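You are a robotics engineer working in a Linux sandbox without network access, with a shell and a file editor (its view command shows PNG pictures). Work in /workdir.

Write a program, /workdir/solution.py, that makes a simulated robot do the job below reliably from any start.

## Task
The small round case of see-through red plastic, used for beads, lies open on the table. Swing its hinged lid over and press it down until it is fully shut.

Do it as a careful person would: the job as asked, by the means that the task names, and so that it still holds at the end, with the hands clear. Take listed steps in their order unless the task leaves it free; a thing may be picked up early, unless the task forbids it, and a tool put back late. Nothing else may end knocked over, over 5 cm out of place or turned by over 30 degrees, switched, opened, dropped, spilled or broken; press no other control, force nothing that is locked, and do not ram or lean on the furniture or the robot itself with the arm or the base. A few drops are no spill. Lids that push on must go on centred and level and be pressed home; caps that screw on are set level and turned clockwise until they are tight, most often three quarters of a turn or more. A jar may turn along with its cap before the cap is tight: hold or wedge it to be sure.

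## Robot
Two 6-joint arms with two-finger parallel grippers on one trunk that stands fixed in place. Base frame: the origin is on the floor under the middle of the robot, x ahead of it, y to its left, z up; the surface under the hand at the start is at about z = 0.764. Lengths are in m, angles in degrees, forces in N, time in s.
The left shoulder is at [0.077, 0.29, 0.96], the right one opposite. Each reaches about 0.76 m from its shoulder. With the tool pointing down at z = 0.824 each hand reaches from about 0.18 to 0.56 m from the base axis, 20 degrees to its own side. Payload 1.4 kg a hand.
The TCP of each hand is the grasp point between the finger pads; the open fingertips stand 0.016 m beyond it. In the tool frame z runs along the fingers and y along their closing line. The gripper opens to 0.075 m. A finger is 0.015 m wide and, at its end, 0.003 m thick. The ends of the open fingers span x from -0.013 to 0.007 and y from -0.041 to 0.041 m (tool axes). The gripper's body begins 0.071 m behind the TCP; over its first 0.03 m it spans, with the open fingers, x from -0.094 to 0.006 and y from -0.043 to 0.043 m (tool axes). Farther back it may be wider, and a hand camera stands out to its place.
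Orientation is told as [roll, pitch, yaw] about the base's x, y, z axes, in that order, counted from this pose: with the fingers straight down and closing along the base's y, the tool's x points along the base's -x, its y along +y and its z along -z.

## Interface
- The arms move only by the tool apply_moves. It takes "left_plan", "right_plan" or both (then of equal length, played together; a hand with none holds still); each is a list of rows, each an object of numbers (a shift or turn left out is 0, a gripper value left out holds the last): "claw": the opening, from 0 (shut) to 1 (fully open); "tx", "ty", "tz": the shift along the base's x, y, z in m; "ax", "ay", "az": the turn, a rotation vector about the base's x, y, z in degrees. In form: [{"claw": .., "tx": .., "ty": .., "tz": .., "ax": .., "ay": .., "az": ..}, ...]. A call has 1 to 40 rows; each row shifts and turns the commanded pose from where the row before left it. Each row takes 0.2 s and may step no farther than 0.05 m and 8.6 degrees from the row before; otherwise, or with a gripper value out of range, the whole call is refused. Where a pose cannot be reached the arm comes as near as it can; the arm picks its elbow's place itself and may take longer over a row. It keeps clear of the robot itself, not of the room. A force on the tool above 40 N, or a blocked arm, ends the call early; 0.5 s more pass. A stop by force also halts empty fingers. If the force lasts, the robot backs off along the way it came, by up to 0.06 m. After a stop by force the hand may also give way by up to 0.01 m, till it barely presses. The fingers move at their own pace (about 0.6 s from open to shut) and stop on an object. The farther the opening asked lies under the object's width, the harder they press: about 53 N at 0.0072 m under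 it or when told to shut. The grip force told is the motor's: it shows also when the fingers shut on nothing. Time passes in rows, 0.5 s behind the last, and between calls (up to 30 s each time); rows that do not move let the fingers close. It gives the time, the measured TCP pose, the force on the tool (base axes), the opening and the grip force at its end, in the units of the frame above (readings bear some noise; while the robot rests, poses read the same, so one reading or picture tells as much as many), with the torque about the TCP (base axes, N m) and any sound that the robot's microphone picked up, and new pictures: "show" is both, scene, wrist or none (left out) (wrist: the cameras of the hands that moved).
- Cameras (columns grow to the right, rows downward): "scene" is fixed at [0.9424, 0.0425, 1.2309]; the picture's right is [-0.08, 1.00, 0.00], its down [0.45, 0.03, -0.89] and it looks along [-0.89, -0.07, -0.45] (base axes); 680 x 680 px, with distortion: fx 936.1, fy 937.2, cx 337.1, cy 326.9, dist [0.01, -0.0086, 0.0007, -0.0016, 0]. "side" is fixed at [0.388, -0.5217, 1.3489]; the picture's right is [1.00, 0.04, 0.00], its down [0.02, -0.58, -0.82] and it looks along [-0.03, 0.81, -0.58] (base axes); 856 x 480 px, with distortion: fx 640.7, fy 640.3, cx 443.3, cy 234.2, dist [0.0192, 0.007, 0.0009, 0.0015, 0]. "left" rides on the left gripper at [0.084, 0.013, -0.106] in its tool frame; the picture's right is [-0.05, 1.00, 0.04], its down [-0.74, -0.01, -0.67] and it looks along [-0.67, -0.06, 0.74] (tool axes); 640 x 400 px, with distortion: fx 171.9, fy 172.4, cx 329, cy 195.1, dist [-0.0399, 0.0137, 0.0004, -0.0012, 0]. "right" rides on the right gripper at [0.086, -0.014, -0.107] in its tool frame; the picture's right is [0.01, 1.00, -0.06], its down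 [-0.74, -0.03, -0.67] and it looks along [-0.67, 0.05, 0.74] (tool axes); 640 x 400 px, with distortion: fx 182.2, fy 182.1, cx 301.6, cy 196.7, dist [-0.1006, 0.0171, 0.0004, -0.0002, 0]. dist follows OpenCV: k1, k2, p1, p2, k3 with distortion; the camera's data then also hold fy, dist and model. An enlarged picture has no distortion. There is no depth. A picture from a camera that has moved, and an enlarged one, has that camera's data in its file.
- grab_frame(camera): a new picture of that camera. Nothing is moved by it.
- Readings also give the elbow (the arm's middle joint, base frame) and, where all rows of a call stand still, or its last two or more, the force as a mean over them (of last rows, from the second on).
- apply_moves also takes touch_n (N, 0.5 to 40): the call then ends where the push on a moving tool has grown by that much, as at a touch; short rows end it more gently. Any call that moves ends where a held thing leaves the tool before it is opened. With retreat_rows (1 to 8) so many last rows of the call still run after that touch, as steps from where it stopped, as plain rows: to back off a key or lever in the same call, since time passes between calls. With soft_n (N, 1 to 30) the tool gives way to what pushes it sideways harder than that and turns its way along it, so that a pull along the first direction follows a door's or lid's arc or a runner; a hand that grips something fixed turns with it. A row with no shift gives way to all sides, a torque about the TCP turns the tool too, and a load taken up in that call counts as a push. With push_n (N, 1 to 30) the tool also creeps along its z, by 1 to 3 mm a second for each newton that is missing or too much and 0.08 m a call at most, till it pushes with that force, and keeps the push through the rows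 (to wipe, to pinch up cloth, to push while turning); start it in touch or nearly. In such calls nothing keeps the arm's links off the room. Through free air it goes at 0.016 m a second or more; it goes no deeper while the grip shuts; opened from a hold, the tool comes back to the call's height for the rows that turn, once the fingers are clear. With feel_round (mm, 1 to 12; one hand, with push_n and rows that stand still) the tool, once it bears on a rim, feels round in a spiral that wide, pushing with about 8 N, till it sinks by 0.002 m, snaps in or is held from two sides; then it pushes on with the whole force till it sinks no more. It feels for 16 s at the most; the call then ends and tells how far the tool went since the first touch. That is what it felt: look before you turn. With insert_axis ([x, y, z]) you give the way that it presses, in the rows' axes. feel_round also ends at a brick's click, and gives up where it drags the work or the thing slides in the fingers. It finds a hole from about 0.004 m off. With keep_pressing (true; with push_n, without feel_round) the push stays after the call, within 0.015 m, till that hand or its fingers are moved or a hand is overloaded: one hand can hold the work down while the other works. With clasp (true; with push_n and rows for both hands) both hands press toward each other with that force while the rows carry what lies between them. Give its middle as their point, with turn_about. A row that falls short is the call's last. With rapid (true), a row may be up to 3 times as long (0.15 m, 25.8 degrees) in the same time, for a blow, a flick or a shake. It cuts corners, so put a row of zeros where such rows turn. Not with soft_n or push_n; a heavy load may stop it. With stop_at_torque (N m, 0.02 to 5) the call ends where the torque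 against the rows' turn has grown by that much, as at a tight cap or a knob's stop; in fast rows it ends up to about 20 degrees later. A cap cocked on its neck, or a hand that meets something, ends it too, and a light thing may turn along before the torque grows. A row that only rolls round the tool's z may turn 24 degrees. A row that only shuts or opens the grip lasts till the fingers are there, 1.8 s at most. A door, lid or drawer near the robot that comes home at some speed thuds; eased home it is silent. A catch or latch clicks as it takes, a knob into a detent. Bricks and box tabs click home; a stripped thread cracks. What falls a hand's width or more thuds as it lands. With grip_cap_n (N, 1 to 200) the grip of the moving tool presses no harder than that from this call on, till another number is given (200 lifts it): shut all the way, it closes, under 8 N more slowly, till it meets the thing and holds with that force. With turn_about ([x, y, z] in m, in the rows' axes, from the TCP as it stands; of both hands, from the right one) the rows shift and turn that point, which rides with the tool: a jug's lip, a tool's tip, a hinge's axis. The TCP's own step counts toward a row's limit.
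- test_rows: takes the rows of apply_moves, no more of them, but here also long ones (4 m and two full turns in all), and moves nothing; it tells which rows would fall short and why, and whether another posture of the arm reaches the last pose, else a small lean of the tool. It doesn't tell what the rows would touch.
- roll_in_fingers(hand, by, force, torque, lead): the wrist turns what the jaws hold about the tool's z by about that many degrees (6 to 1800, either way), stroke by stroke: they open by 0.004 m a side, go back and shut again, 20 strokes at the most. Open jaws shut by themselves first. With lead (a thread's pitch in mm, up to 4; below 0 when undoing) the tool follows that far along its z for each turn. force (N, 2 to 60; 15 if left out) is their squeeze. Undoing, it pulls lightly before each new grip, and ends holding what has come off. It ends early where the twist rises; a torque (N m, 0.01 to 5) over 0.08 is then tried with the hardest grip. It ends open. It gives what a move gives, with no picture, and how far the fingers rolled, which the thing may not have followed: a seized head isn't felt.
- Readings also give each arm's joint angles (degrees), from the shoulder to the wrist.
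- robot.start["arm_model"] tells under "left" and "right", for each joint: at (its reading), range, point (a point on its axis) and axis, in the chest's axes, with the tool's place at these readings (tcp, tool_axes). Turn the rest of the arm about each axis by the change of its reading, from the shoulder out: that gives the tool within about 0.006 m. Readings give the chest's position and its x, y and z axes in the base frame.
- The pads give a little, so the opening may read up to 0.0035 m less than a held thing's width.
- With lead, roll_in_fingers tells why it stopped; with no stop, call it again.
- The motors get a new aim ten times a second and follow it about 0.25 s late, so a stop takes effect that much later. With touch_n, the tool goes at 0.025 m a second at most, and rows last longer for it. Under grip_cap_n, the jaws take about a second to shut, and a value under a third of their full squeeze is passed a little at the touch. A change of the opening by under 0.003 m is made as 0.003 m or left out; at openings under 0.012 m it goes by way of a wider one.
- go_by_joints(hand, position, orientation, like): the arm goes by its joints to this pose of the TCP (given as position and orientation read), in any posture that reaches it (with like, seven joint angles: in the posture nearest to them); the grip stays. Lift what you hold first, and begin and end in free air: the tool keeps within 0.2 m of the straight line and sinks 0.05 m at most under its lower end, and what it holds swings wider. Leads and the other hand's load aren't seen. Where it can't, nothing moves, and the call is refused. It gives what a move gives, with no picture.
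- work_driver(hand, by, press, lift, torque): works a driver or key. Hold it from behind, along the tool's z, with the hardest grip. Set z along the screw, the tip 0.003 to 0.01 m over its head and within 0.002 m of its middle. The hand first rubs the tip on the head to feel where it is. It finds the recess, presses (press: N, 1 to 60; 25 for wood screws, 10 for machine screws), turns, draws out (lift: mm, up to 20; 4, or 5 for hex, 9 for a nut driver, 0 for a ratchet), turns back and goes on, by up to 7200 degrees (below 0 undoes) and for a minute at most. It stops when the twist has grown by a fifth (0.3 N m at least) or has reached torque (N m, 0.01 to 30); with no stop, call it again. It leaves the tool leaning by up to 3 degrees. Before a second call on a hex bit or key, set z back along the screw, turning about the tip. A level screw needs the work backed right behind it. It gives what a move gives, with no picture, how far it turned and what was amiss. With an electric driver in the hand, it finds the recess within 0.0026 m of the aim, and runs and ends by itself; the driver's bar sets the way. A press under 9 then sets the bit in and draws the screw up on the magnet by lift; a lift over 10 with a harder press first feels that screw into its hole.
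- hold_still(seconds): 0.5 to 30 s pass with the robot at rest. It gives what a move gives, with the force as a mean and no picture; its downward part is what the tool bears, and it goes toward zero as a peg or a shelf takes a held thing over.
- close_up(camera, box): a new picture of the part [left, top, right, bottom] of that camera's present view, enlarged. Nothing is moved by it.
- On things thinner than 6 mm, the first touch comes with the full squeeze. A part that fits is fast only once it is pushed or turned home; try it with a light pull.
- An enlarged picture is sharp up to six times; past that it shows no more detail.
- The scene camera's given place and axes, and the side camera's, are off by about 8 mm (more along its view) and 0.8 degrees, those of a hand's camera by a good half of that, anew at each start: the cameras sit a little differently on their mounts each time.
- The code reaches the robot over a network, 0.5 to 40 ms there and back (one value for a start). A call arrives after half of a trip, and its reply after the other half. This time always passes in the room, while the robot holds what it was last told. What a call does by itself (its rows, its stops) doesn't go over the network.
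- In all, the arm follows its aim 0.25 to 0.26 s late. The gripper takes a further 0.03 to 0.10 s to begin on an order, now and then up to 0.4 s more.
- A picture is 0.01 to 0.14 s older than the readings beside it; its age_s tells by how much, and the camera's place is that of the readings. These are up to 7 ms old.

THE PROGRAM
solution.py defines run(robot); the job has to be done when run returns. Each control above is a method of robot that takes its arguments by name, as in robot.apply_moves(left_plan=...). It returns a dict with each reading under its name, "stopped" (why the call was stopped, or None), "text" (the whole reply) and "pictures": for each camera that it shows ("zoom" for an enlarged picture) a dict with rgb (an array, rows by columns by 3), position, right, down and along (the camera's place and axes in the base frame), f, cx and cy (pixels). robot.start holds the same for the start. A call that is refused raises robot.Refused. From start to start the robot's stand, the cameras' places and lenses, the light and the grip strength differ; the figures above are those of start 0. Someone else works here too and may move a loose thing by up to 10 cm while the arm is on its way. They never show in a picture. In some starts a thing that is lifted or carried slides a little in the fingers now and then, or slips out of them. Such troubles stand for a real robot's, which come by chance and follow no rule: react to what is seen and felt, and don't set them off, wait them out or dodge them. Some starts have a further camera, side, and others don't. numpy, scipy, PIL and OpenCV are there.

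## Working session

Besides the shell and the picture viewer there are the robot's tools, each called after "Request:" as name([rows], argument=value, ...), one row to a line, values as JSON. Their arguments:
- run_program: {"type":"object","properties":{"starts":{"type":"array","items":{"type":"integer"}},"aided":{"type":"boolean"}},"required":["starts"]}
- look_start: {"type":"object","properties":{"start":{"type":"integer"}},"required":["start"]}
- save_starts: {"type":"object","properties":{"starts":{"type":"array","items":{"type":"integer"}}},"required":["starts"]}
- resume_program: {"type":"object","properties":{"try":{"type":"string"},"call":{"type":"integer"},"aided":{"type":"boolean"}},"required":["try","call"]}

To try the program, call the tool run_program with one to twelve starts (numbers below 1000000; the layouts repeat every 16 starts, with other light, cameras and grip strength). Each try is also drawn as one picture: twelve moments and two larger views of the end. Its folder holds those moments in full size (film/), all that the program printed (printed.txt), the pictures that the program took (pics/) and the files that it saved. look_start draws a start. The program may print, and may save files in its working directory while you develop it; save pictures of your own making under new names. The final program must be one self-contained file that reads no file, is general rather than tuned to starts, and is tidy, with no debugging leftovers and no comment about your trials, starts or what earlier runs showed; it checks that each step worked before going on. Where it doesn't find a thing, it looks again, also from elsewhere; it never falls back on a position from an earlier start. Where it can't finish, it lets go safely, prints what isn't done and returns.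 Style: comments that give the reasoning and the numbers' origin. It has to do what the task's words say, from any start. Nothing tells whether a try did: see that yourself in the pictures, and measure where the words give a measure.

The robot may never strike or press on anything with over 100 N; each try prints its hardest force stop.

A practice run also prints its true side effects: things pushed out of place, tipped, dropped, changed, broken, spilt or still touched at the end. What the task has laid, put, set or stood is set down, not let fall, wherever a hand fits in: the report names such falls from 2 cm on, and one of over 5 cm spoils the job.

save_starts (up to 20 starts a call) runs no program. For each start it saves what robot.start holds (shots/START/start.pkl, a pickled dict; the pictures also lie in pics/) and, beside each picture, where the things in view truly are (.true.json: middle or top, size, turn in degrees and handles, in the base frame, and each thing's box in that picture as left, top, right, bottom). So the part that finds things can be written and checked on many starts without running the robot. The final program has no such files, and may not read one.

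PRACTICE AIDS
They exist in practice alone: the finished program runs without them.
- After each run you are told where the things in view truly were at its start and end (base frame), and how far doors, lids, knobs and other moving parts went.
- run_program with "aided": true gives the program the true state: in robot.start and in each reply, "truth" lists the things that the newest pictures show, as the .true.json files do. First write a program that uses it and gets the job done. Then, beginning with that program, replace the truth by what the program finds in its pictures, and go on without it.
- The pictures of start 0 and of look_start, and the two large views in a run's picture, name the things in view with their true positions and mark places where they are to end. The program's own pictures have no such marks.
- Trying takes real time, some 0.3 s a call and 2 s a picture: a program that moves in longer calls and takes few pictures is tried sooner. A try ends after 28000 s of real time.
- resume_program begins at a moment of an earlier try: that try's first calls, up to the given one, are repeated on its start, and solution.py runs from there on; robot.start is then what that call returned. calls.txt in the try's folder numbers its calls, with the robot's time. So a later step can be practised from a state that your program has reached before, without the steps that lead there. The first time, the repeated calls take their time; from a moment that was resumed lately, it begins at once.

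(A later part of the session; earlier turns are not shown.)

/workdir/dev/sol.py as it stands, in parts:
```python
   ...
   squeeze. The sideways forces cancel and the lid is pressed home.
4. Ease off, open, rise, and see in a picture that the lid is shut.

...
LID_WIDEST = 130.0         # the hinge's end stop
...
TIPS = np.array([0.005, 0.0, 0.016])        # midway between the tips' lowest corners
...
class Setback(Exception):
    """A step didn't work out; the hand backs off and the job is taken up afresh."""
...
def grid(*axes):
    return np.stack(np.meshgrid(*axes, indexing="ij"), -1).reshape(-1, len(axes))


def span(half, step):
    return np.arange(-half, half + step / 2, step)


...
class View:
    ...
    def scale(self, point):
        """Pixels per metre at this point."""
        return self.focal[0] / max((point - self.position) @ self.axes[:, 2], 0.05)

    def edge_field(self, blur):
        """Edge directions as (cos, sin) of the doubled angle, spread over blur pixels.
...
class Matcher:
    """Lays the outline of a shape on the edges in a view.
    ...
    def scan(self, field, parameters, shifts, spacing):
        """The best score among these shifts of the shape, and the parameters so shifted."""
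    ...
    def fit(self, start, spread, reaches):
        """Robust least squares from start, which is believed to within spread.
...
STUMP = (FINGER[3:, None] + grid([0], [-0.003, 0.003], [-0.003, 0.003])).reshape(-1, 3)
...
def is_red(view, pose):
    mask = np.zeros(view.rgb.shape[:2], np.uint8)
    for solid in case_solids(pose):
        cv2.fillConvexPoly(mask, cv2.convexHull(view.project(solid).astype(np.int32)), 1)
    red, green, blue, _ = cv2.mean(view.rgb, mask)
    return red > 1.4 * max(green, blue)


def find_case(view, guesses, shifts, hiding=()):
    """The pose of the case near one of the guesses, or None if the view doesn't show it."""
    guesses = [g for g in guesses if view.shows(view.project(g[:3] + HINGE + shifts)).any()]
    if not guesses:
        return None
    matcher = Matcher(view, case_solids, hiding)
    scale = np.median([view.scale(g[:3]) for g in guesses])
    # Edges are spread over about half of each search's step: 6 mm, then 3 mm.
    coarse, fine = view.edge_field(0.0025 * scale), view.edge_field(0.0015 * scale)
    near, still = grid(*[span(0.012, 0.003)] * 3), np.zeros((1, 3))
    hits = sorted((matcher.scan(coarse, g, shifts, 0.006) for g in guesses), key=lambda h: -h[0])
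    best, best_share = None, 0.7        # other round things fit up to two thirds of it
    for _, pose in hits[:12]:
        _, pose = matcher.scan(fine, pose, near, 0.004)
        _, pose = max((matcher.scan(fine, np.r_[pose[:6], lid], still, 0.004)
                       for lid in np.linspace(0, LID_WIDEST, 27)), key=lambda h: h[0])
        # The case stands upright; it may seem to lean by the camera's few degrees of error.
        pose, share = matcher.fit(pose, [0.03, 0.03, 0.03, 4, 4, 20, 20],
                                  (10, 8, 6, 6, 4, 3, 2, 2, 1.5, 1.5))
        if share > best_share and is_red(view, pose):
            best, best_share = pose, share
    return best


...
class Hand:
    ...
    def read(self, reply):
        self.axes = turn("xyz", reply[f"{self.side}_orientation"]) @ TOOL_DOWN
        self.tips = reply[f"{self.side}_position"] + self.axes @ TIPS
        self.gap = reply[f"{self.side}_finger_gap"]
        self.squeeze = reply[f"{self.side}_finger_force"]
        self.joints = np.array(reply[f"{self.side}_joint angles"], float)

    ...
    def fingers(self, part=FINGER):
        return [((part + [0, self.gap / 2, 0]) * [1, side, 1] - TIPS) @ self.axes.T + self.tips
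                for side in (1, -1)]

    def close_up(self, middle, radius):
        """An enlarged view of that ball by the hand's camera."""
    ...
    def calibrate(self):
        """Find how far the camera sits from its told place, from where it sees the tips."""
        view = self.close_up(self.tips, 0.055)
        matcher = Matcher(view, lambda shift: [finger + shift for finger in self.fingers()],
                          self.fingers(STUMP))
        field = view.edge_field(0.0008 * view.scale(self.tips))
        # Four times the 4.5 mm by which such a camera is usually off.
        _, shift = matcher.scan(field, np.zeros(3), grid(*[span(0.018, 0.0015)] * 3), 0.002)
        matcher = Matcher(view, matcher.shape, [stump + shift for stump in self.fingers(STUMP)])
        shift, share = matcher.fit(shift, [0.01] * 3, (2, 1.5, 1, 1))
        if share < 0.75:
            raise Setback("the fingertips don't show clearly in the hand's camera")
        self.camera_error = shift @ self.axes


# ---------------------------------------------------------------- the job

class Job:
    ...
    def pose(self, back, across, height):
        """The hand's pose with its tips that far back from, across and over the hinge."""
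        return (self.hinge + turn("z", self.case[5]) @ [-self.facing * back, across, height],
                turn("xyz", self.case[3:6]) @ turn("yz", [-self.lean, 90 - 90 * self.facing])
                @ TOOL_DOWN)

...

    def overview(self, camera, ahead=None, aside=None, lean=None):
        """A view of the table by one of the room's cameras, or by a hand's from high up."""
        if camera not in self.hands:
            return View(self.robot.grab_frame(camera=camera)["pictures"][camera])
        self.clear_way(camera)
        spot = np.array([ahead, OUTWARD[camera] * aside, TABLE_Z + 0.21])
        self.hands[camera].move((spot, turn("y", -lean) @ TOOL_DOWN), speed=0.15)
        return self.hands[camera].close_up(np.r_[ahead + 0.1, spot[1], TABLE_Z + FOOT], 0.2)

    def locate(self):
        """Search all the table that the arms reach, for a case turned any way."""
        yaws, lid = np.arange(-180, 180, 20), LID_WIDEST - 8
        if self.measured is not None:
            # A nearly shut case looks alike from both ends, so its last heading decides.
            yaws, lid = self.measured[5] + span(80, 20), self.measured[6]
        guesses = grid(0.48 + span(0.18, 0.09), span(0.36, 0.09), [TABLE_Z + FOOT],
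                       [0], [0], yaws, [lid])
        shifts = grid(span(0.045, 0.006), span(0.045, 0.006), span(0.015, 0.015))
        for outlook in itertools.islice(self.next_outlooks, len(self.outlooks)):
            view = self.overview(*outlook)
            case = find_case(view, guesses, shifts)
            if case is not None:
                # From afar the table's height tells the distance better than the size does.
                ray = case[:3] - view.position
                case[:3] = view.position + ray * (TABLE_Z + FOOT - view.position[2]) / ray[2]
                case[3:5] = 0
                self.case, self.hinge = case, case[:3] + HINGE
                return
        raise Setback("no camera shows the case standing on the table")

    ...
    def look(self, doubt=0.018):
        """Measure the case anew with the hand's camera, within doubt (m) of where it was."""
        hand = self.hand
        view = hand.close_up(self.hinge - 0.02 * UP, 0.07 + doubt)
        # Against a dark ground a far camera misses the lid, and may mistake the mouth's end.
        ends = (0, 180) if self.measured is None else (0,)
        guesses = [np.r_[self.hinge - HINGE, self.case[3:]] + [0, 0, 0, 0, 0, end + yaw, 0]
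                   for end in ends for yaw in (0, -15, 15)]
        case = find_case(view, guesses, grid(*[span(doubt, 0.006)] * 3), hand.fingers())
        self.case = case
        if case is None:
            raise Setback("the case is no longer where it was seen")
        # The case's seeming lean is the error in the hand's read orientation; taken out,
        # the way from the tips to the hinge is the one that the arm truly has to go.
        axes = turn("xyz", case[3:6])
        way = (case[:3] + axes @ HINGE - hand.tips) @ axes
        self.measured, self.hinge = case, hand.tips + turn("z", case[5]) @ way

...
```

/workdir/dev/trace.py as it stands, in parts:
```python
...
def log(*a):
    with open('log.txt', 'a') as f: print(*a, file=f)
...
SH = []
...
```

```bash
cd /workdir && cat dev/trace.py dev/tjit.py dev/tcal.py dev/tlook.py dev/data.py dev/stats.py
```

```text
# ---- development only: a log of every call
np.set_printoptions(precision=1, suppress=True, linewidth=220)
def log(*a):
    with open('log.txt', 'a') as f: print(*a, file=f)
LAST = {}
def _tr(r):
    if 'truth' not in r: return ''
    t = {k['name']: k for k in r['truth']}; c = t.get('round bead case', {}); l = t.get('bead case lid', {})
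    LAST.update(lid=l.get('now'), piv=l.get('pivot'), tilt=c.get('tilt'), yaw=c.get('yaw'))
    return f"lid {l.get('now')} piv {l.get('pivot')} yaw {c.get('yaw')} tilt {c.get('tilt')}"
class Spy:
    def __init__(s, robot): s._r = robot
    def __getattr__(s, k): return getattr(s._r, k)
    def apply_moves(s, **kw):
        import inspect
        r = s._r.apply_moves(**kw); side = 'left' if 'left_plan' in kw else 'right'
        names = [f.function for f in inspect.stack(0)[1:6] if f.function not in ('play', 'attempt', 'run', 'move')]
        log('/'.join(names[:2]), side[0], r['t'], np.array(r[side + '_position']) * 1000, 'F', np.array(r.get(side + '_mean force', r[side + '_force'])), 'gap', r[side + '_finger_gap'], r[side + '_finger_force'], _tr(r), r.get('heard', ''), r['stopped'] or '')
        return r
    def go_by_joints(s, **kw):
        try: r = s._r.go_by_joints(**kw)
        except s._r.Refused as e: log('GBJ refused', e); raise
        log('GBJ', r['t'], np.array(r[kw['hand'] + '_position']) * 1000, np.array(r[kw['hand'] + '_joint angles']) - kw['like'], r['stopped']); return r
_look, _fit, _run = Job.look, Matcher.fit, run
SH = []
def fit(s, *a):
    r = _fit(s, *a); SH.append(r[1]); return r
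Matcher.fit = fit
def look(s, *a, **k):
    SH.clear()
    try: return _look(s, *a, **k)
    finally: log('   look FAILED', np.round(SH, 2)) if s.case is None else log('   look', round(max(SH + [0]), 2), 'lean', s.lean, 'hinge', s.hinge * 1000, 'ang', s.case[3:], 'tips', s.tips_from_hinge() * 1000, 'lag', (s.hand.tips - s.hand.aim[0]) * 1000)
Job.look = look
def run(robot): _run(Spy(robot))
import pickle
SNAPS = []
_cu, _cal = Hand.close_up, Hand.calibrate
def close_up(s, *a):
    v = _cu(s, *a)
    SNAPS.append(dict(side=s.side, tips=s.tips, axes=s.axes, gap=s.gap, err=s.camera_error, truth=dict(LAST),
        pic=dict(rgb=v.rgb.astype(np.uint8), position=v.position, right=v.axes[:, 0], down=v.axes[:, 1], along=v.axes[:, 2], f=v.focal[0], cx=v.middle[0], cy=v.middle[1])))
    return v
def calibrate(s):
    SH.clear()
    try: _cal(s)
    finally: log('   CAL', np.round(SH, 2).tolist(), None if s.camera_error is None else s.camera_error * 1000)
Hand.close_up, Hand.calibrate = close_up, calibrate
_look2 = Job.look
def look2(s, *a, **k):
    before = dict(case=s.case, hinge=s.hinge, measured=s.measured, k=k)
    try: return _look2(s, *a, **k)
    finally: SNAPS[-1].update(before=before, case=s.case)
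Job.look = look2
_run2 = run
def run(robot):
    try: _run2(robot)
    finally: pickle.dump(SNAPS, open('snaps.pkl', 'wb'))
from data import *
import time,copy
rng=np.random.default_rng(0); N=int(sys.argv[1]); bad=[0,0,0]; tot=[0,0]; t=time.time(); hyp=[]; wrong=[]; right=[]
def jit(s,dp):
    s=dict(s); p=s['pic']=dict(s['pic']); p['position']=np.array(p['position'])+s['axes']@dp
    p['rgb']=np.clip(p['rgb']+rng.normal(0,1,p['rgb'].shape),0,255); return s
for d in sorted(sum((glob.glob(f'runs/{p}*') for p in sys.argv[2:]),[]),key=lambda d:d[9:]):
    S=load(d); h=hand_of(S[0]); h.calibrate(); e0=h.camera_error
    for k in range(2*N):
        dp=rng.normal(0,0.0045,3).clip(-.015,.015)-e0; g=hand_of(jit(S[0],dp)); SH.clear(); tot[0]+=1
        try: g.calibrate(); e=np.linalg.norm(g.camera_error-e0-dp)
        except Setback: e=np.nan
        if not e<0.0015: bad[0]+=1; print(d[5:],'CAL',round(e*1000,1),round(max(x[1] for x in SH),2))
    for prev,s in list(zip(S,S[1:]))[:7]:
        for k in range(N):
            j=Job.__new__(Job); j.hand=hand_of(jit(s,np.zeros(3))); j.hand.camera_error=e0; first=prev is S[0]
            j.hinge=prev['hinge']+rng.normal(0,0.012 if first else 0.002,3); j.case=np.r_[j.hinge-HINGE,prev['ang'][:3]*([0,0,1] if first else 1)+rng.normal(0,1,3),prev['lid']]; j.measured=None if first else j.case; SH.clear(); tot[1]+=1
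            try: j.look(0.048) if first else j.look()
            except Setback: bad[1]+=1; print(d[5:],'NONE',s['lid'],[(round(float(x[0][6])),round(float(x[1]),2)) for x in SH]); continue
            if abs(j.case[6]-s['lid'])>2.5: bad[2]+=1; print(d[5:],'WRONG',s['lid'],[(round(float(x[0][6])),round(float(x[1]),2)) for x in SH])
            else:
                ok=[abs(x[0][6]-s['lid'])<2.5 and np.linalg.norm(x[0][:3]-j.case[:3])<0.004 for x in SH]
                if not first: hyp+=ok
                right.append(max(x[1] for x,o in zip(SH,ok) if o)); wrong+=[x[1] for x,o in zip(SH,ok) if not o and x[0][6]>-4]
print('cal bad',bad[0],'of',tot[0],'| look none',bad[1],'wrong',bad[2],'of',tot[1],'| hyp ok',round(np.mean(hyp),2),'right min',np.sort(right)[:3].round(2).tolist(),'wrong max',np.sort(wrong)[-5:].round(2).tolist(),f'{time.time()-t:.0f}s')
from data import *
import time
for d in sorted(sum((glob.glob(f'runs/{p}*') for p in sys.argv[1:]),[]),key=lambda d:d[9:]):
    s=load(d)[0]; h=hand_of(s); SH.clear(); t=time.time()
    try: h.calibrate()
    except Setback: h.camera_error=np.zeros(3)*np.nan
    print(d[5:],s['side'][0],h.camera_error*1000,[round(float(x[1]),2) for x in SH],f'{time.time()-t:.1f}s')
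from data import *
import time
verbose='-v' in sys.argv
for d in sorted(sum((glob.glob(f'runs/{p}*') for p in sys.argv[1:] if p!='-v'),[]),key=lambda d:d[9:]):
    S=load(d); h=hand_of(S[0]); h.calibrate(); o=[]; t=time.time(); sh=[]
    for prev,s in list(zip(S,S[1:]))[:7]:
        j=Job.__new__(Job); j.hand=hand_of(s); j.hand.camera_error=h.camera_error
        j.hinge=prev['hinge']; j.case=np.r_[j.hinge-HINGE,prev['ang'][:3],prev['lid']]; j.measured=j.case if prev is not S[0] else None; SH.clear()
        try: j.look()
        except Setback: o.append(np.nan); continue
        o.append(j.case[6]-s['lid']); sh.append(max(x[1] for x in SH))
        if verbose: print('   ',s['lid'],j.case[3:],j.tips_from_hinge()*1000,(j.hinge-s['hinge'])*1000,[(round(float(x[0][6])),round(float(x[1]),2)) for x in SH])
    print(d[5:],np.array(o),round(min(sh),2),f'{(time.time()-t)/7:.1f}s')
import sys,pickle,json,glob,re,os; sys.path.insert(0,'dev')
from sol import *
from PIL import Image
np.set_printoptions(precision=1,suppress=True,linewidth=220)
V=lambda s:np.array(re.split(r'[ ,]+',s.strip()),float)
class R: pass
def load(d):
    """calibration snap and look snaps of a run, rebuilt from its pictures and log"""
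    n=int(d.split('start')[1]); r=R(); r.start=pickle.load(open(f'shots/{n}/start.pkl','rb'))
    L=open(d+'/log.txt').read().splitlines()
    side={'l':'left','r':'right'}[[l for l in L if l.startswith('approach')][0].split()[1]]
    h=Hand(r,side); out=[]; looks=[]; gap=lid=None
    for l in L:
        if (m:=re.search(r'gap (\S+) \S+ lid (\S+)',l)): gap,lid=float(m[1]),float(m[2])
        if l.startswith('   look'):
            if 'FAILED' in l: break
            looks.append(dict(gap=gap,lid=lid,hinge=V(re.search(r'hinge \[(.*?)\]',l)[1])/1000,ang=V(re.search(r'ang \[(.*?)\]',l)[1])))
    for f,k in zip(sorted(glob.glob(d+'/pics/*zoom.png')),looks[:1]+looks):
        p=json.load(open(f[:-3]+'json')); p['rgb']=np.array(Image.open(f).convert('RGB')); v=View(p)
        axes=v.axes@h.camera_axes.T; tips=v.position-axes@h.camera_place
        out.append(dict(k,pic=p,tips=tips,axes=axes,err=None,side=side))
    return out
def hand_of(s):
    h=Hand.__new__(Hand); h.tips,h.axes,h.gap=s['tips'],s['axes'],s['gap']; h.camera_error=None
    def cu(*a):
        v=View(s['pic'])
        if h.camera_error is not None and s['err'] is None: v.position=v.position-h.axes@h.camera_error
        return v
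    h.close_up=cu; return h
SH=[]; _f=Matcher.fit
def fit(s,*a):
    r=_f(s,*a); SH.append(r); return r
Matcher.fit=fit
import sys,re,glob,numpy as np
np.set_printoptions(precision=1,suppress=True,linewidth=220)
V=lambda s:np.array(re.split(r'[ ,]+',s.strip()),float)
for d in sorted(sum((glob.glob(f'runs/{p}*') for p in sys.argv[1:]),[])):
    L=open(d+'/log.txt').read().splitlines()
    looks=[(float(l.split()[1]),V(re.search(r'hinge \[(.*?)\]',l)[1]),V(re.search(r'ang \[(.*?)\]',l)[1]),V(re.search(r'tips \[(.*?)\]',l)[1]),l.split()[3]) for l in L if l.startswith('   look') and 'FAILED' not in l]
    sh=[np.linalg.norm((b[1]-a[1])[:2]) for a,b in zip(looks,looks[1:])]
    tl=[int(m[1]) for l in L if (m:=re.search(r'tilt (\d+)',l))]
    yw=[float(m[1]) for l in L if (m:=re.search(r'yaw (-?[\d.]+)',l))]
    gr=[re.search(r'gap (\S+ \S+)',l)[1]+('*' if 'click' in l else '') for l in L if l.startswith('grip/press')]
    side=[l.split()[1] for l in L if l.startswith('hover')]
    print(d[9:],*side,looks[-1][4],'share',min(l[0] for l in looks),'shift',np.array(sh[:1]),round(max(sh[1:]),1),'lids',np.array([l[2][3] for l in looks[1:]]),'seat',looks[-2][3],'h',looks[-1][3][2],gr,'tilt',max(tl+[0]),'dyaw',yw[-1]-yw[0] if yw else round(looks[-1][2][2]-looks[1][2][2]),'STOP'*sum('stopped' in l for l in L),'FAIL'*sum('FAILED' in l for l in L))
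```

```bash
cd /workdir && cp dev/sol.py dev/sol_v13.py && python - <<'E'
s=open('dev/sol.py').read()
def rep(a,b):
    global s
    assert s.count(a)==1,a
    s=s.replace(a,b)
rep('''        view = self.close_up(self.tips, 0.055)
        matcher = Matcher(view, lambda shift: [finger + shift for finger in self.fingers()],
                          self.fingers(STUMP))
        field = view.edge_field(0.0008 * view.scale(self.tips))
        # Four times the 4.5 mm by which such a camera is usually off.
        _, shift = matcher.scan(field, np.zeros(3), grid(*[span(0.018, 0.0015)] * 3), 0.002)
        matcher = Matcher(view, matcher.shape, [stump + shift for stump in self.fingers(STUMP)])
        shift, share = matcher.fit(shift, [0.01] * 3, (2, 1.5, 1, 1))
        if share < 0.75:
''','''        view = self.close_up(self.tips, 0.055)
        field = view.edge_field(0.0008 * view.scale(self.tips))
        fingers, stumps = self.fingers(), self.fingers(STUMP)
        search = Matcher(view, lambda shift: fingers + shift, stumps)
        # Four times the 4.5 mm by which such a camera is usually off. The depth shows
        # least clearly, so each depth gets a fit of its own.
        offsets, fits = span(0.018, 0.0015), []
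        for depth in offsets[::2]:
            shifts = grid(offsets, offsets, [depth]) @ view.axes.T
            _, shift = search.scan(field, np.zeros(3), shifts, 0.002)
            matcher = Matcher(view, search.shape, stumps + shift)
            fits.append(matcher.fit(shift, [0.01] * 3, (2, 1.5, 1, 1)))
        shift, share = max(fits, key=lambda fit: fit[1])
        if share < 0.85:
''')
rep('''        return [((part + [0, self.gap / 2, 0]) * [1, side, 1] - TIPS) @ self.axes.T + self.tips
                for side in (1, -1)]
''','''        pair = (part + [0, self.gap / 2, 0]) * np.array([[[1, 1, 1]], [[1, -1, 1]]])
        return (pair - TIPS) @ self.axes.T + self.tips
''')
rep('''def find_case(view, guesses, shifts, hiding=()):
    """The pose of the case near one of the guesses, or None if the view doesn't show it."""
''','''def find_case(view, guesses, shifts, least_open, hiding=()):
    """The pose of the case near one of the guesses, or None if the view doesn't show it.

    The body alone makes up most of the outline, so a fit that has folded the lid away in
    it scores well too; only openings from least_open to the end stop count.
    """
''')
rep('''        if share > best_share and is_red(view, pose):
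''','''        if share > best_share and least_open < pose[6] < LID_WIDEST + 10 and is_red(view, pose):
''')
rep('''                       for lid in np.linspace(0, LID_WIDEST, 27)), key=lambda h: h[0])''','''                       for lid in np.arange(LID_WIDEST, least_open, -5)), key=lambda h: h[0])''')
rep('''            case = find_case(view, guesses, shifts)
''','''            case = find_case(view, guesses, shifts, self.least_open())
''')
rep('''        case = find_case(view, guesses, grid(*[span(doubt, 0.006)] * 3), hand.fingers())
        self.case = case
''','''        shifts = grid(*[span(doubt, 0.006)] * 3)
        case = self.case = find_case(view, guesses, shifts, self.least_open(), hand.fingers())
''')
rep('''    def overview(self,''','''    def least_open(self):
        """The case lies open to begin with; once shut, it may seem a few degrees past that."""
        return 15 if self.measured is None else -4

    def overview(self,''')
rep('''4. Ease off, open, rise, and see in a picture that the lid is shut.''','''4. Let go, rise, and see in a picture that the lid is shut.''')
open('dev/sol.py','w').write(s)
E
cat dev/tloc.py; ls shots; python dev/tcal.py 008 012 | sed 's/  */ /g'; python dev/tjit.py 4 008 012
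```

```text
import sys,pickle,json,time,glob; sys.path.insert(0,'dev')
import sol; from sol import *
np.set_printoptions(precision=1,suppress=True,linewidth=200)
SH=[]
_f=Matcher.fit
def fit(s,*a):
    r=_f(s,*a); SH.append(r); return r
Matcher.fit=fit
guesses = grid(0.48 + span(0.18, 0.09), span(0.36, 0.09), [TABLE_Z + FOOT],[0], [0], np.arange(-180, 180, 20), [LID_WIDEST - 8])
shifts = grid(span(0.045, 0.006), span(0.045, 0.006), span(0.015, 0.015))
for s in map(int,sys.argv[1:]):
    st=pickle.load(open(f'shots/{s}/start.pkl','rb')); o=[]
    t={k['name']:k for f in glob.glob(f'shots/{s}/pics/*.true.json') for k in json.load(open(f))['things']}
    l=t['bead case lid']; c=np.array(l['pivot'])-HINGE
    for cam in ('scene','side'):
        if cam not in st['pictures']: continue
        v=View(st['pictures'][cam]); t0=time.time(); SH.clear(); p=find_case(v,guesses,shifts)
        d=lambda q: np.linalg.norm(v.project(q[:3])-v.project(c))/v.scale(c)
        good=max([q for x,q in SH if d(x)<0.04]+[0]); bad=max([q for x,q in SH if d(x)>=0.04]+[0])
        o+=['|',f'{good:.2f}/{bad:.2f}']
        if p is None: o+=['NONE']; continue
        ray=p[:3]-v.position; q=v.position+ray*(TABLE_Z+FOOT-v.position[2])/ray[2]
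        o+=[((p[:3]-c)*1000).round().astype(int),((q-c)*1000).round().astype(int),(p[5:]-[t['round bead case']['yaw']+90,l['now']]).round().astype(int),f'{time.time()-t0:.0f}s']
    print(s,*o,flush=True)
0
1
10
11
12
13
14
15
17
18
2
22
25
26
28
3
31
32
33
34
35
36
37
38
39
4
5
6
7
8
9
008_start17 l [-7.8 1. 2.3] [0.53, 0.46, 0.46, 0.67, 0.75, 0.9, 0.97, 1.0, 1.0, 1.0, 0.65, 0.65, 0.74] 0.1s
008_start18 r [-6.1 -5. -0. ] [0.37, 0.31, 0.7, 0.37, 0.87, 0.95, 0.95, 1.0, 1.0, 0.7, 0.38, 0.36, 0.46] 0.1s
008_start22 r [ 4. -6.5 -8.2] [0.44, 0.97, 0.98, 0.98, 0.98, 0.76, 0.71, 0.7, 0.64, 0.6, 0.53, 0.47, 0.54] 0.1s
008_start25 l [-6.9 -0.9 5.8] [0.38, 0.36, 0.55, 0.36, 0.62, 0.38, 0.9, 0.95, 0.98, 0.98, 0.98, 0.71, 0.69] 0.1s
008_start26 r [-0.7 -3.3 2. ] [0.42, 0.7, 0.38, 0.65, 0.55, 0.95, 0.98, 0.98, 0.98, 0.65, 0.71, 0.71, 0.71] 0.1s
008_start31 r [ 5.6 1.4 -1.7] [0.57, 0.6, 0.94, 0.96, 0.98, 1.0, 0.7, 0.71, 0.7, 0.63, 0.59, 0.67, 0.64] 0.1s
012_start32 r [-2.8 7.5 4.1] [0.58, 0.68, 0.66, 0.75, 0.7, 0.73, 0.95, 1.0, 1.0, 1.0, 0.83, 0.8, 0.78] 0.1s
012_start33 r [ 0.1 -0.1 -2.2] [0.66, 0.72, 0.71, 0.95, 0.98, 1.0, 1.0, 0.8, 0.86, 0.86, 0.76, 0.7, 0.74] 0.1s
012_start34 r [ 6.1 -1.3 -7.5] [0.58, 0.97, 1.0, 1.0, 1.0, 0.6, 0.72, 0.68, 0.68, 0.67, 0.65, 0.65, 0.53] 0.1s
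012_start35 l [0.3 2.2 2.5] [0.53, 0.42, 0.43, 0.48, 0.93, 0.93, 1.0, 1.0, 0.82, 0.65, 0.67, 0.53, 0.28] 0.1s
012_start36 r [ 7.6 -2.1 -4.2] [0.67, 0.57, 1.0, 1.0, 1.0, 0.76, 0.79, 0.79, 0.78, 0.66, 0.51, 0.61, 0.51] 0.1s
012_start37 r [-0.8 -2.7 4.6] [0.59, 0.63, 0.68, 0.7, 0.67, 0.9, 0.95, 0.98, 0.98, 0.74, 0.78, 0.8, 0.77] 0.1s
012_start38 r [ 2.3 -0.3 -3.6] [0.71, 0.7, 0.94, 0.98, 1.0, 1.0, 1.0, 0.63, 0.65, 0.63, 0.61, 0.65, 0.7] 0.1s
012_start39 r [-1.6 2.3 1.1] [0.44, 0.62, 0.55, 0.65, 0.47, 0.95, 0.98, 0.98, 0.98, 0.66, 0.68, 0.72, 0.64] 0.1s
cal bad 0 of 112 | look none 0 wrong 0 of 392 | hyp ok 0.92 right min [0.73, 0.76, 0.77] wrong max [0.72, 0.72, 0.72, 0.72, 0.75] 82s
```

```bash
cd /workdir && sed -i 's/if share < 0.85:/if share < 0.8:/' dev/sol.py && sed -i 's/find_case(v,guesses,shifts)/find_case(v,guesses,shifts,15)/' dev/tloc.py && nproc && (ls shots | sort -n | xargs -n 8 -P 4 python dev/tloc.py | sed 's/  */ /g; s/\[ /[/g' | sort -n)
```

```text
2
0 | 0.83/0.00 [-13 3 4] [-17 2 0] [-1 -1] 5s | 0.85/0.68 [15 20 -23] [11 -2 0] [-5 -2] 5s
1 | 0.95/0.00 [10 -6 -7] [26 9 10] [0 1] 6s | 0.81/0.51 [5 17 -14] [-6 1 10] [2 2] 6s
2 | 0.91/0.00 [-19 7 -1] [-4 15 11] [0 0] 6s | 0.95/0.53 [8 4 8] [5 1 11] [1 -1] 7s
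3 | 0.93/0.00 [-3 -9 -4] [-1 -8 -2] [0 -1] 6s | 0.81/0.63 [1 -6 1] [-1 -6 -2] [-1 1] 6s
4 | 0.90/0.00 [-6 5 10] [-16 3 4] [-1 0] 5s | 0.90/0.69 [-1 6 -3] [-4 -1 4] [2 -1] 6s
5 | 0.83/0.42 [-16 4 -3] [8 4 11] [-1 -2] 6s | 0.78/0.65 [2 12 0] [-4 2 11] [2 0] 6s
6 | 0.85/0.60 [4 0 7] [-3 1 3] [-2 -1] 6s | 0.95/0.74 [5 -2 -9] [-1 3 3] [0 0] 6s
7 | 0.78/0.54 [-13 12 -16] [4 -14 7] [-1 -1] 5s | 0.92/0.00 [-19 -13 -7] [-6 -11 7] [-1 0] 3s
8 | 0.82/0.00 [-2 -1 10] [-17 -11 1] [-1 0] 5s | 0.95/0.62 [-7 5 -4] [-3 4 1] [0 -3] 7s
9 | 0.88/0.00 [5 -5 -7] [6 -4 -5] [0 -1] 5s | 0.87/0.55 [1 1 -7] [1 0 -5] [-1 -7] 5s
10 | 0.91/0.42 [-4 3 -13] [17 11 3] [-1 -1] 5s | 0.95/0.69 [5 7 -20] [2 -11 3] [1 3] 6s
11 | 0.77/0.00 [3 14 -1] [20 12 9] [-2 -1] 6s | 0.94/0.63 [-7 8 -9] [5 5 9] [-1 -3] 6s
12 | 0.92/0.00 [5 -5 1] [16 -4 8] [0 0] 5s | 0.85/0.62 [2 19 -3] [-1 9 8] [-5 -4] 6s
13 | 0.77/0.00 [-7 -5 4] [-19 -5 -3] [-2 -2] 5s | 0.88/0.64 [-5 -7 -4] [-4 -7 -3] [0 3] 6s
14 | 0.90/0.00 [-6 5 -13] [6 7 -1] [-1 -1] 5s | 0.91/0.58 [9 18 -16] [5 3 -1] [-5 -3] 6s
15 | 0.91/0.00 [-7 0 -14] [8 -20 -1] [1 1] 5s | 0.89/0.36 [2 -4 12] [-3 -7 -1] [0 9] 5s
17 | 0.78/0.00 [-9 6 -12] [19 -3 10] [0 1] 5s | 0.76/0.66 [7 2 0] [1 -5 10] [2 0] 6s
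18 | 0.91/0.38 [3 1 -3] [16 10 11] [0 1] 5s | 0.95/0.89 [1 -1 -7] [8 -7 11] [-1 -1] 6s
22 | 0.97/0.00 [-5 -11 -7] [-16 -31 3] [2 0] 7s | 0.94/0.00 [0 -1 0] [2 -1 3] [1 2] 5s
25 | 0.80/0.00 [-10 -5 -5] [-9 -5 -5] [0 -2] 5s | 0.84/0.38 [1 1 -10] [4 0 -5] [-1 -1] 6s
26 | 0.94/0.42 [-1 6 -14] [19 18 3] [0 0] 4s | 0.92/0.59 [11 17 -12] [4 3 3] [3 1] 6s
28 | 0.75/0.39 [-18 7 -12] [15 -9 8] [0 0] 5s | 0.81/0.51 [0 -7 1] [5 -4 8] [0 0] 6s
31 | 0.90/0.00 [10 -4 8] [22 -18 -1] [0 -2] 6s | 0.85/0.00 [-3 2 -2] [-2 2 -1] [0 -2] 6s
32 | 0.89/0.35 [2 -1 2] [-2 -1 0] [-1 -1] 5s | 0.77/0.61 [7 9 -20] [-1 -9 0] [1 1] 3s
33 | 0.93/0.00 [7 -12 7] [9 -10 10] [0 -1] 5s | 0.91/0.63 [-9 -3 8] [-10 -5 10] [1 -3] 6s
34 | 0.88/0.48 [4 -2 -7] [22 12 11] [-1 1] 6s | 0.93/0.61 [3 6 -9] [18 -1 11] [0 -4] 7s
35 | 0.95/0.00 [-8 -15 9] [-26 -26 -2] [0 0] 6s | 0.91/0.56 [-8 -7 -10] [-4 -5 -2] [0 1] 6s
36 | 0.78/0.00 [-4 9 -3] [4 7 4] [-1 0] 5s | 0.91/0.59 [8 22 -12] [-3 4 4] [2 0] 6s
37 | 0.95/0.00 [-1 4 9] [-4 7 11] [0 -1] 6s | 0.92/0.36 [1 -7 -2] [11 -5 11] [0 -1] 6s
38 | 0.72/0.00 [-14 12 -12] [6 2 3] [-2 5] 6s | 0.88/0.62 [-17 -8 -9] [-6 -1 3] [-1 -2] 7s
39 | 0.82/0.00 [-6 -21 10] [-9 -24 7] [0 2] 6s | 0.85/0.73 [-14 3 -11] [-5 -1 7] [0 -2] 6s
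```

```bash
cd /workdir && cat > dev/fake1.py <<'E'


# ---- development only: faked troubles
_init, _loc, _press = Job.__init__, Job.locate, Job.press_lid
N = dict(loc=0, press=0)
def init(s, robot):
    _init(s, robot)
    s.outlooks = [o for o in s.outlooks if len(o) > 1]; s.next_outlooks = itertools.cycle(s.outlooks)
def locate(s):
    SH.clear()
    try: _loc(s)
    finally: log('   LOCATE', np.round(SH, 2).tolist())
    log('   LOCATED', s.hinge * 1000, s.case[3:])
    N['loc'] += 1
    if N['loc'] == 1:
        a = np.random.uniform(np.pi / 2, 3 * np.pi / 2); d = 0.09 * np.array([np.cos(a), np.sin(a), 0])
        s.hinge = s.hinge + d; s.case[:3] += d; log('   FAKE shift', d * 1000)
def press_lid(s):
    N['press'] += 1
    if N['press'] == 1:
        s.case = None
        raise Setback('FAKE lost')
    _press(s)
Job.__init__, Job.locate, Job.press_lid = init, locate, press_lid
E
cat dev/sol.py dev/trace.py dev/fake1.py > solution.py; cat dev/showlog.sh
```

```text
#!/bin/bash
# usage: showlog.sh DIR [from-pattern]
sed -n "/${2:-.}/,\$p" $1/log.txt | sed 's/piv //; s/\/press_lid//; s/\/straddle//; s/hinge \[[^]]*\] //; s/  */ /g; s/stopped in row/STOP/; s/(.* hand): the held thing.*//' | cut -c1-150
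```

Request:
run_program(starts=[40,41,42,43], aided=true)

```text
start 40: the program ran to its end; ended at 79 s after 63 calls; force stops 0; side effects: none; picture: runs/015_start40/film.png
truly, at the start (base frame, m): bead case lid middle [0.459, -0.025, 0.872], turned to 130.0 degrees (shut 0.0, open 130.0); round bead case middle [0.459, -0.027, 0.801], turned -96.0 degrees; white paper strip middle [0.44, -0.402, 0.763], its own corners [[0.402, -0.256, 0.763], [0.354, -0.526, 0.763], [0.477, -0.548, 0.763], [0.525, -0.277, 0.763]], 100% lying open; white paper sheet middle [0.59, 0.12, 0.763], its own corners [[0.457, 0.235, 0.763], [0.445, 0.02, 0.763], [0.724, 0.005, 0.763], [0.735, 0.221, 0.763]], 100% lying open; teaspoon middle [0.561, -0.017, 0.77], turned -4.0 degrees; heart print vase middle [0.605, -0.392, 0.835], turned -94.0 degrees; gem bowl middle [0.643, -0.128, 0.802], turned -104.0 degrees; sponge middle [0.585, 0.314, 0.779]; plywood gift tag middle [0.48, 0.425, 0.764], turned -119.0 degrees
truly, at the end (base frame, m): bead case lid middle [0.457, -0.052, 0.821], turned to -0.0 degrees (shut 0.0, open 130.0); round bead case middle [0.459, -0.027, 0.801], turned -95.0 degrees; teaspoon middle [0.561, -0.017, 0.77], turned -4.0 degrees; gem bowl middle [0.643, -0.128, 0.802], turned -104.0 degrees; plywood gift tag middle [0.48, 0.425, 0.764], turned -119.0 degrees; white paper sheet middle [0.59, 0.12, 0.763], its own corners [[0.457, 0.235, 0.763], [0.445, 0.02, 0.763], [0.724, 0.005, 0.763], [0.735, 0.221, 0.763]], 100% lying open; sponge middle [0.585, 0.314, 0.779]; white paper strip middle [0.44, -0.402, 0.763], its own corners [[0.402, -0.256, 0.763], [0.354, -0.526, 0.763], [0.477, -0.548, 0.763], [0.525, -0.277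, 0.763]], 100% lying open; heart print vase middle [0.605, -0.392, 0.835], turned -94.0 degrees
truly, parts that move: bead case lid turns from 0 (shut) to 130 (open) degrees: 130 at the start, -0 to 130 on the way, -0 at the end; butterfly box flap turns from 0 (shut) to 95 (open) degrees: -0 at the start, -0 to -0 on the way, -0 at the end
Setback: the case is no longer where it was seen
Setback: FAKE lost
The catch clicked.
Done: the lid is shut (seen at 0.1 degrees).

start 41: the program ran to its end; ended at 82 s after 62 calls; force stops 0; side effects: none; picture: runs/015_start41/film.png
truly, at the start (base frame, m): bead case lid middle [0.501, 0.043, 0.879], turned to 130.0 degrees (shut 0.0, open 130.0); round bead case middle [0.501, 0.042, 0.808], turned -90.0 degrees; white paper sheet middle [0.617, 0.201, 0.769], its own corners [[0.472, 0.302, 0.769], [0.483, 0.087, 0.769], [0.762, 0.1, 0.769], [0.751, 0.316, 0.769]], 100% lying open; teaspoon middle [0.601, 0.061, 0.776], turned 2.0 degrees; sponge middle [0.563, 0.407, 0.785]; white paper strip middle [0.52, -0.333, 0.769], its own corners [[0.468, -0.192, 0.769], [0.448, -0.466, 0.769], [0.573, -0.475, 0.769], [0.593, -0.201, 0.769]], 100% lying open
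truly, at the end (base frame, m): bead case lid middle [0.5, 0.018, 0.828], turned to -0.0 degrees (shut 0.0, open 130.0); round bead case middle [0.501, 0.043, 0.808], turned -91.0 degrees; teaspoon middle [0.601, 0.061, 0.776], turned 2.0 degrees; white paper sheet middle [0.617, 0.201, 0.769], its own corners [[0.472, 0.302, 0.769], [0.483, 0.087, 0.769], [0.762, 0.1, 0.769], [0.751, 0.316, 0.769]], 100% lying open; white paper strip middle [0.52, -0.333, 0.769], its own corners [[0.468, -0.192, 0.769], [0.448, -0.466, 0.769], [0.573, -0.475, 0.769], [0.593, -0.201, 0.769]], 100% lying open; gem bowl middle [0.721, -0.009, 0.808], turned -90.0 degrees; sponge middle [0.563, 0.407, 0.785]; paint dish middle [0.807, 0.1, 0.782], turned -57.0 degrees; string art plaque middle [0.579, -0.589, 0.927], turned 173.0 degrees; paint brush middle [0.578, -0.502, 0.773], turned 6.0 degrees
truly, parts that move: bead case lid turns from 0 (shut) to 130 (open) degrees: 130 at the start, -0 to 130 on the way, -0 at the end
Setback: the case is no longer where it was seen
Setback: FAKE lost
The catch clicked.
Done: the lid is shut (seen at -0.5 degrees).

start 42: the program ran to its end; ended at 66 s after 53 calls; force stops 0; side effects: none; picture: runs/015_start42/film.png
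truly, at the start (base frame, m): bead case lid middle [0.474, -0.049, 0.871], turned to 125.0 degrees (shut 0.0, open 130.0); round bead case middle [0.474, -0.048, 0.8], turned -93.0 degrees; white paper sheet middle [0.597, 0.106, 0.761], its own corners [[0.457, 0.214, 0.761], [0.458, -0.002, 0.761], [0.737, -0.002, 0.761], [0.736, 0.214, 0.761]], 100% lying open; sponge middle [0.542, 0.32, 0.778]; teaspoon middle [0.575, -0.033, 0.768], turned -1.0 degrees; white paper strip middle [0.476, -0.424, 0.761], its own corners [[0.43, -0.28, 0.761], [0.398, -0.553, 0.761], [0.522, -0.568, 0.761], [0.554, -0.295, 0.761]], 100% lying open; plywood gift tag middle [0.495, 0.434, 0.763], turned -135.0 degrees
truly, at the end (base frame, m): bead case lid middle [0.473, -0.074, 0.82], turned to -0.0 degrees (shut 0.0, open 130.0); round bead case middle [0.473, -0.049, 0.8], turned -91.0 degrees; teaspoon middle [0.575, -0.033, 0.768], turned -1.0 degrees; gem bowl middle [0.679, -0.158, 0.801], turned -65.0 degrees; sponge middle [0.542, 0.32, 0.778]; plywood gift tag middle [0.495, 0.434, 0.763], turned -135.0 degrees; white paper sheet middle [0.597, 0.106, 0.761], its own corners [[0.457, 0.214, 0.761], [0.458, -0.002, 0.761], [0.737, -0.002, 0.761], [0.736, 0.214, 0.761]], 100% lying open; white paper strip middle [0.476, -0.424, 0.761], its own corners [[0.43, -0.28, 0.761], [0.398, -0.553, 0.761], [0.522, -0.568, 0.761], [0.554, -0.295, 0.761]], 100% lying open; ink pad lid middle [0.508, 0.576, 0.778], turned to -0.0 degrees (shut 0.0, open 180.0); heart print vase middle [0.679, -0.393, 0.834], turned -93.0 degrees; ink pad middle [0.509, 0.576, 0.768], turned -93.0 degrees
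truly, parts that move: bead case lid turns from 0 (shut) to 130 (open) degrees: 125 at the start, -0 to 125 on the way, -0 at the end; ink pad lid turns from 0 (shut) to 180 (open) degrees: -0 at the start, -0 to -0 on the way, -0 at the end
Setback: FAKE lost
The catch clicked.
Done: the lid is shut (seen at 0.1 degrees).

start 43: the program ran to its end; ended at 96 s after 76 calls; force stops 0; side effects: none; picture: runs/015_start43/film.png
truly, at the start (base frame, m): bead case lid middle [0.52, -0.01, 0.864], turned to 116.7 degrees (shut 0.0, open 130.0); round bead case middle [0.52, -0.004, 0.794], turned -92.0 degrees; sponge middle [0.517, 0.358, 0.771]; white paper strip middle [0.53, -0.379, 0.755], its own corners [[0.481, -0.236, 0.755], [0.455, -0.51, 0.755], [0.579, -0.522, 0.755], [0.606, -0.248, 0.755]], 100% lying open; white paper sheet middle [0.639, 0.153, 0.755], its own corners [[0.497, 0.258, 0.755], [0.503, 0.042, 0.755], [0.781, 0.049, 0.755], [0.776, 0.265, 0.755]], 100% lying open; teaspoon middle [0.621, 0.014, 0.762], turned 0.0 degrees
truly, at the end (base frame, m): bead case lid middle [0.519, -0.031, 0.814], turned to -0.0 degrees (shut 0.0, open 130.0); round bead case middle [0.519, -0.006, 0.794], turned -90.0 degrees; teaspoon middle [0.621, 0.014, 0.762], turned 0.0 degrees; gem bowl middle [0.718, -0.074, 0.794], turned -85.0 degrees; sponge middle [0.517, 0.358, 0.771]; white paper sheet middle [0.639, 0.153, 0.755], its own corners [[0.497, 0.258, 0.755], [0.503, 0.042, 0.755], [0.781, 0.049, 0.755], [0.776, 0.265, 0.755]], 100% lying open; white paper strip middle [0.53, -0.379, 0.755], its own corners [[0.481, -0.236, 0.755], [0.455, -0.51, 0.755], [0.579, -0.522, 0.755], [0.606, -0.248, 0.755]], 100%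 lying open; heart print vase middle [0.722, -0.341, 0.828], turned -84.0 degrees; plywood gift tag middle [0.589, 0.479, 0.756], turned -120.0 degrees
truly, parts that move: bead case lid turns from 0 (shut) to 130 (open) degrees: 116.7 at the start, -0 to 116.7 on the way, -0 at the end
Setback: the case is no longer where it was seen
Setback: FAKE lost
Setback: the case is no longer where it was seen
The catch clicked.
Done: the lid is shut (seen at -0.2 degrees).
```

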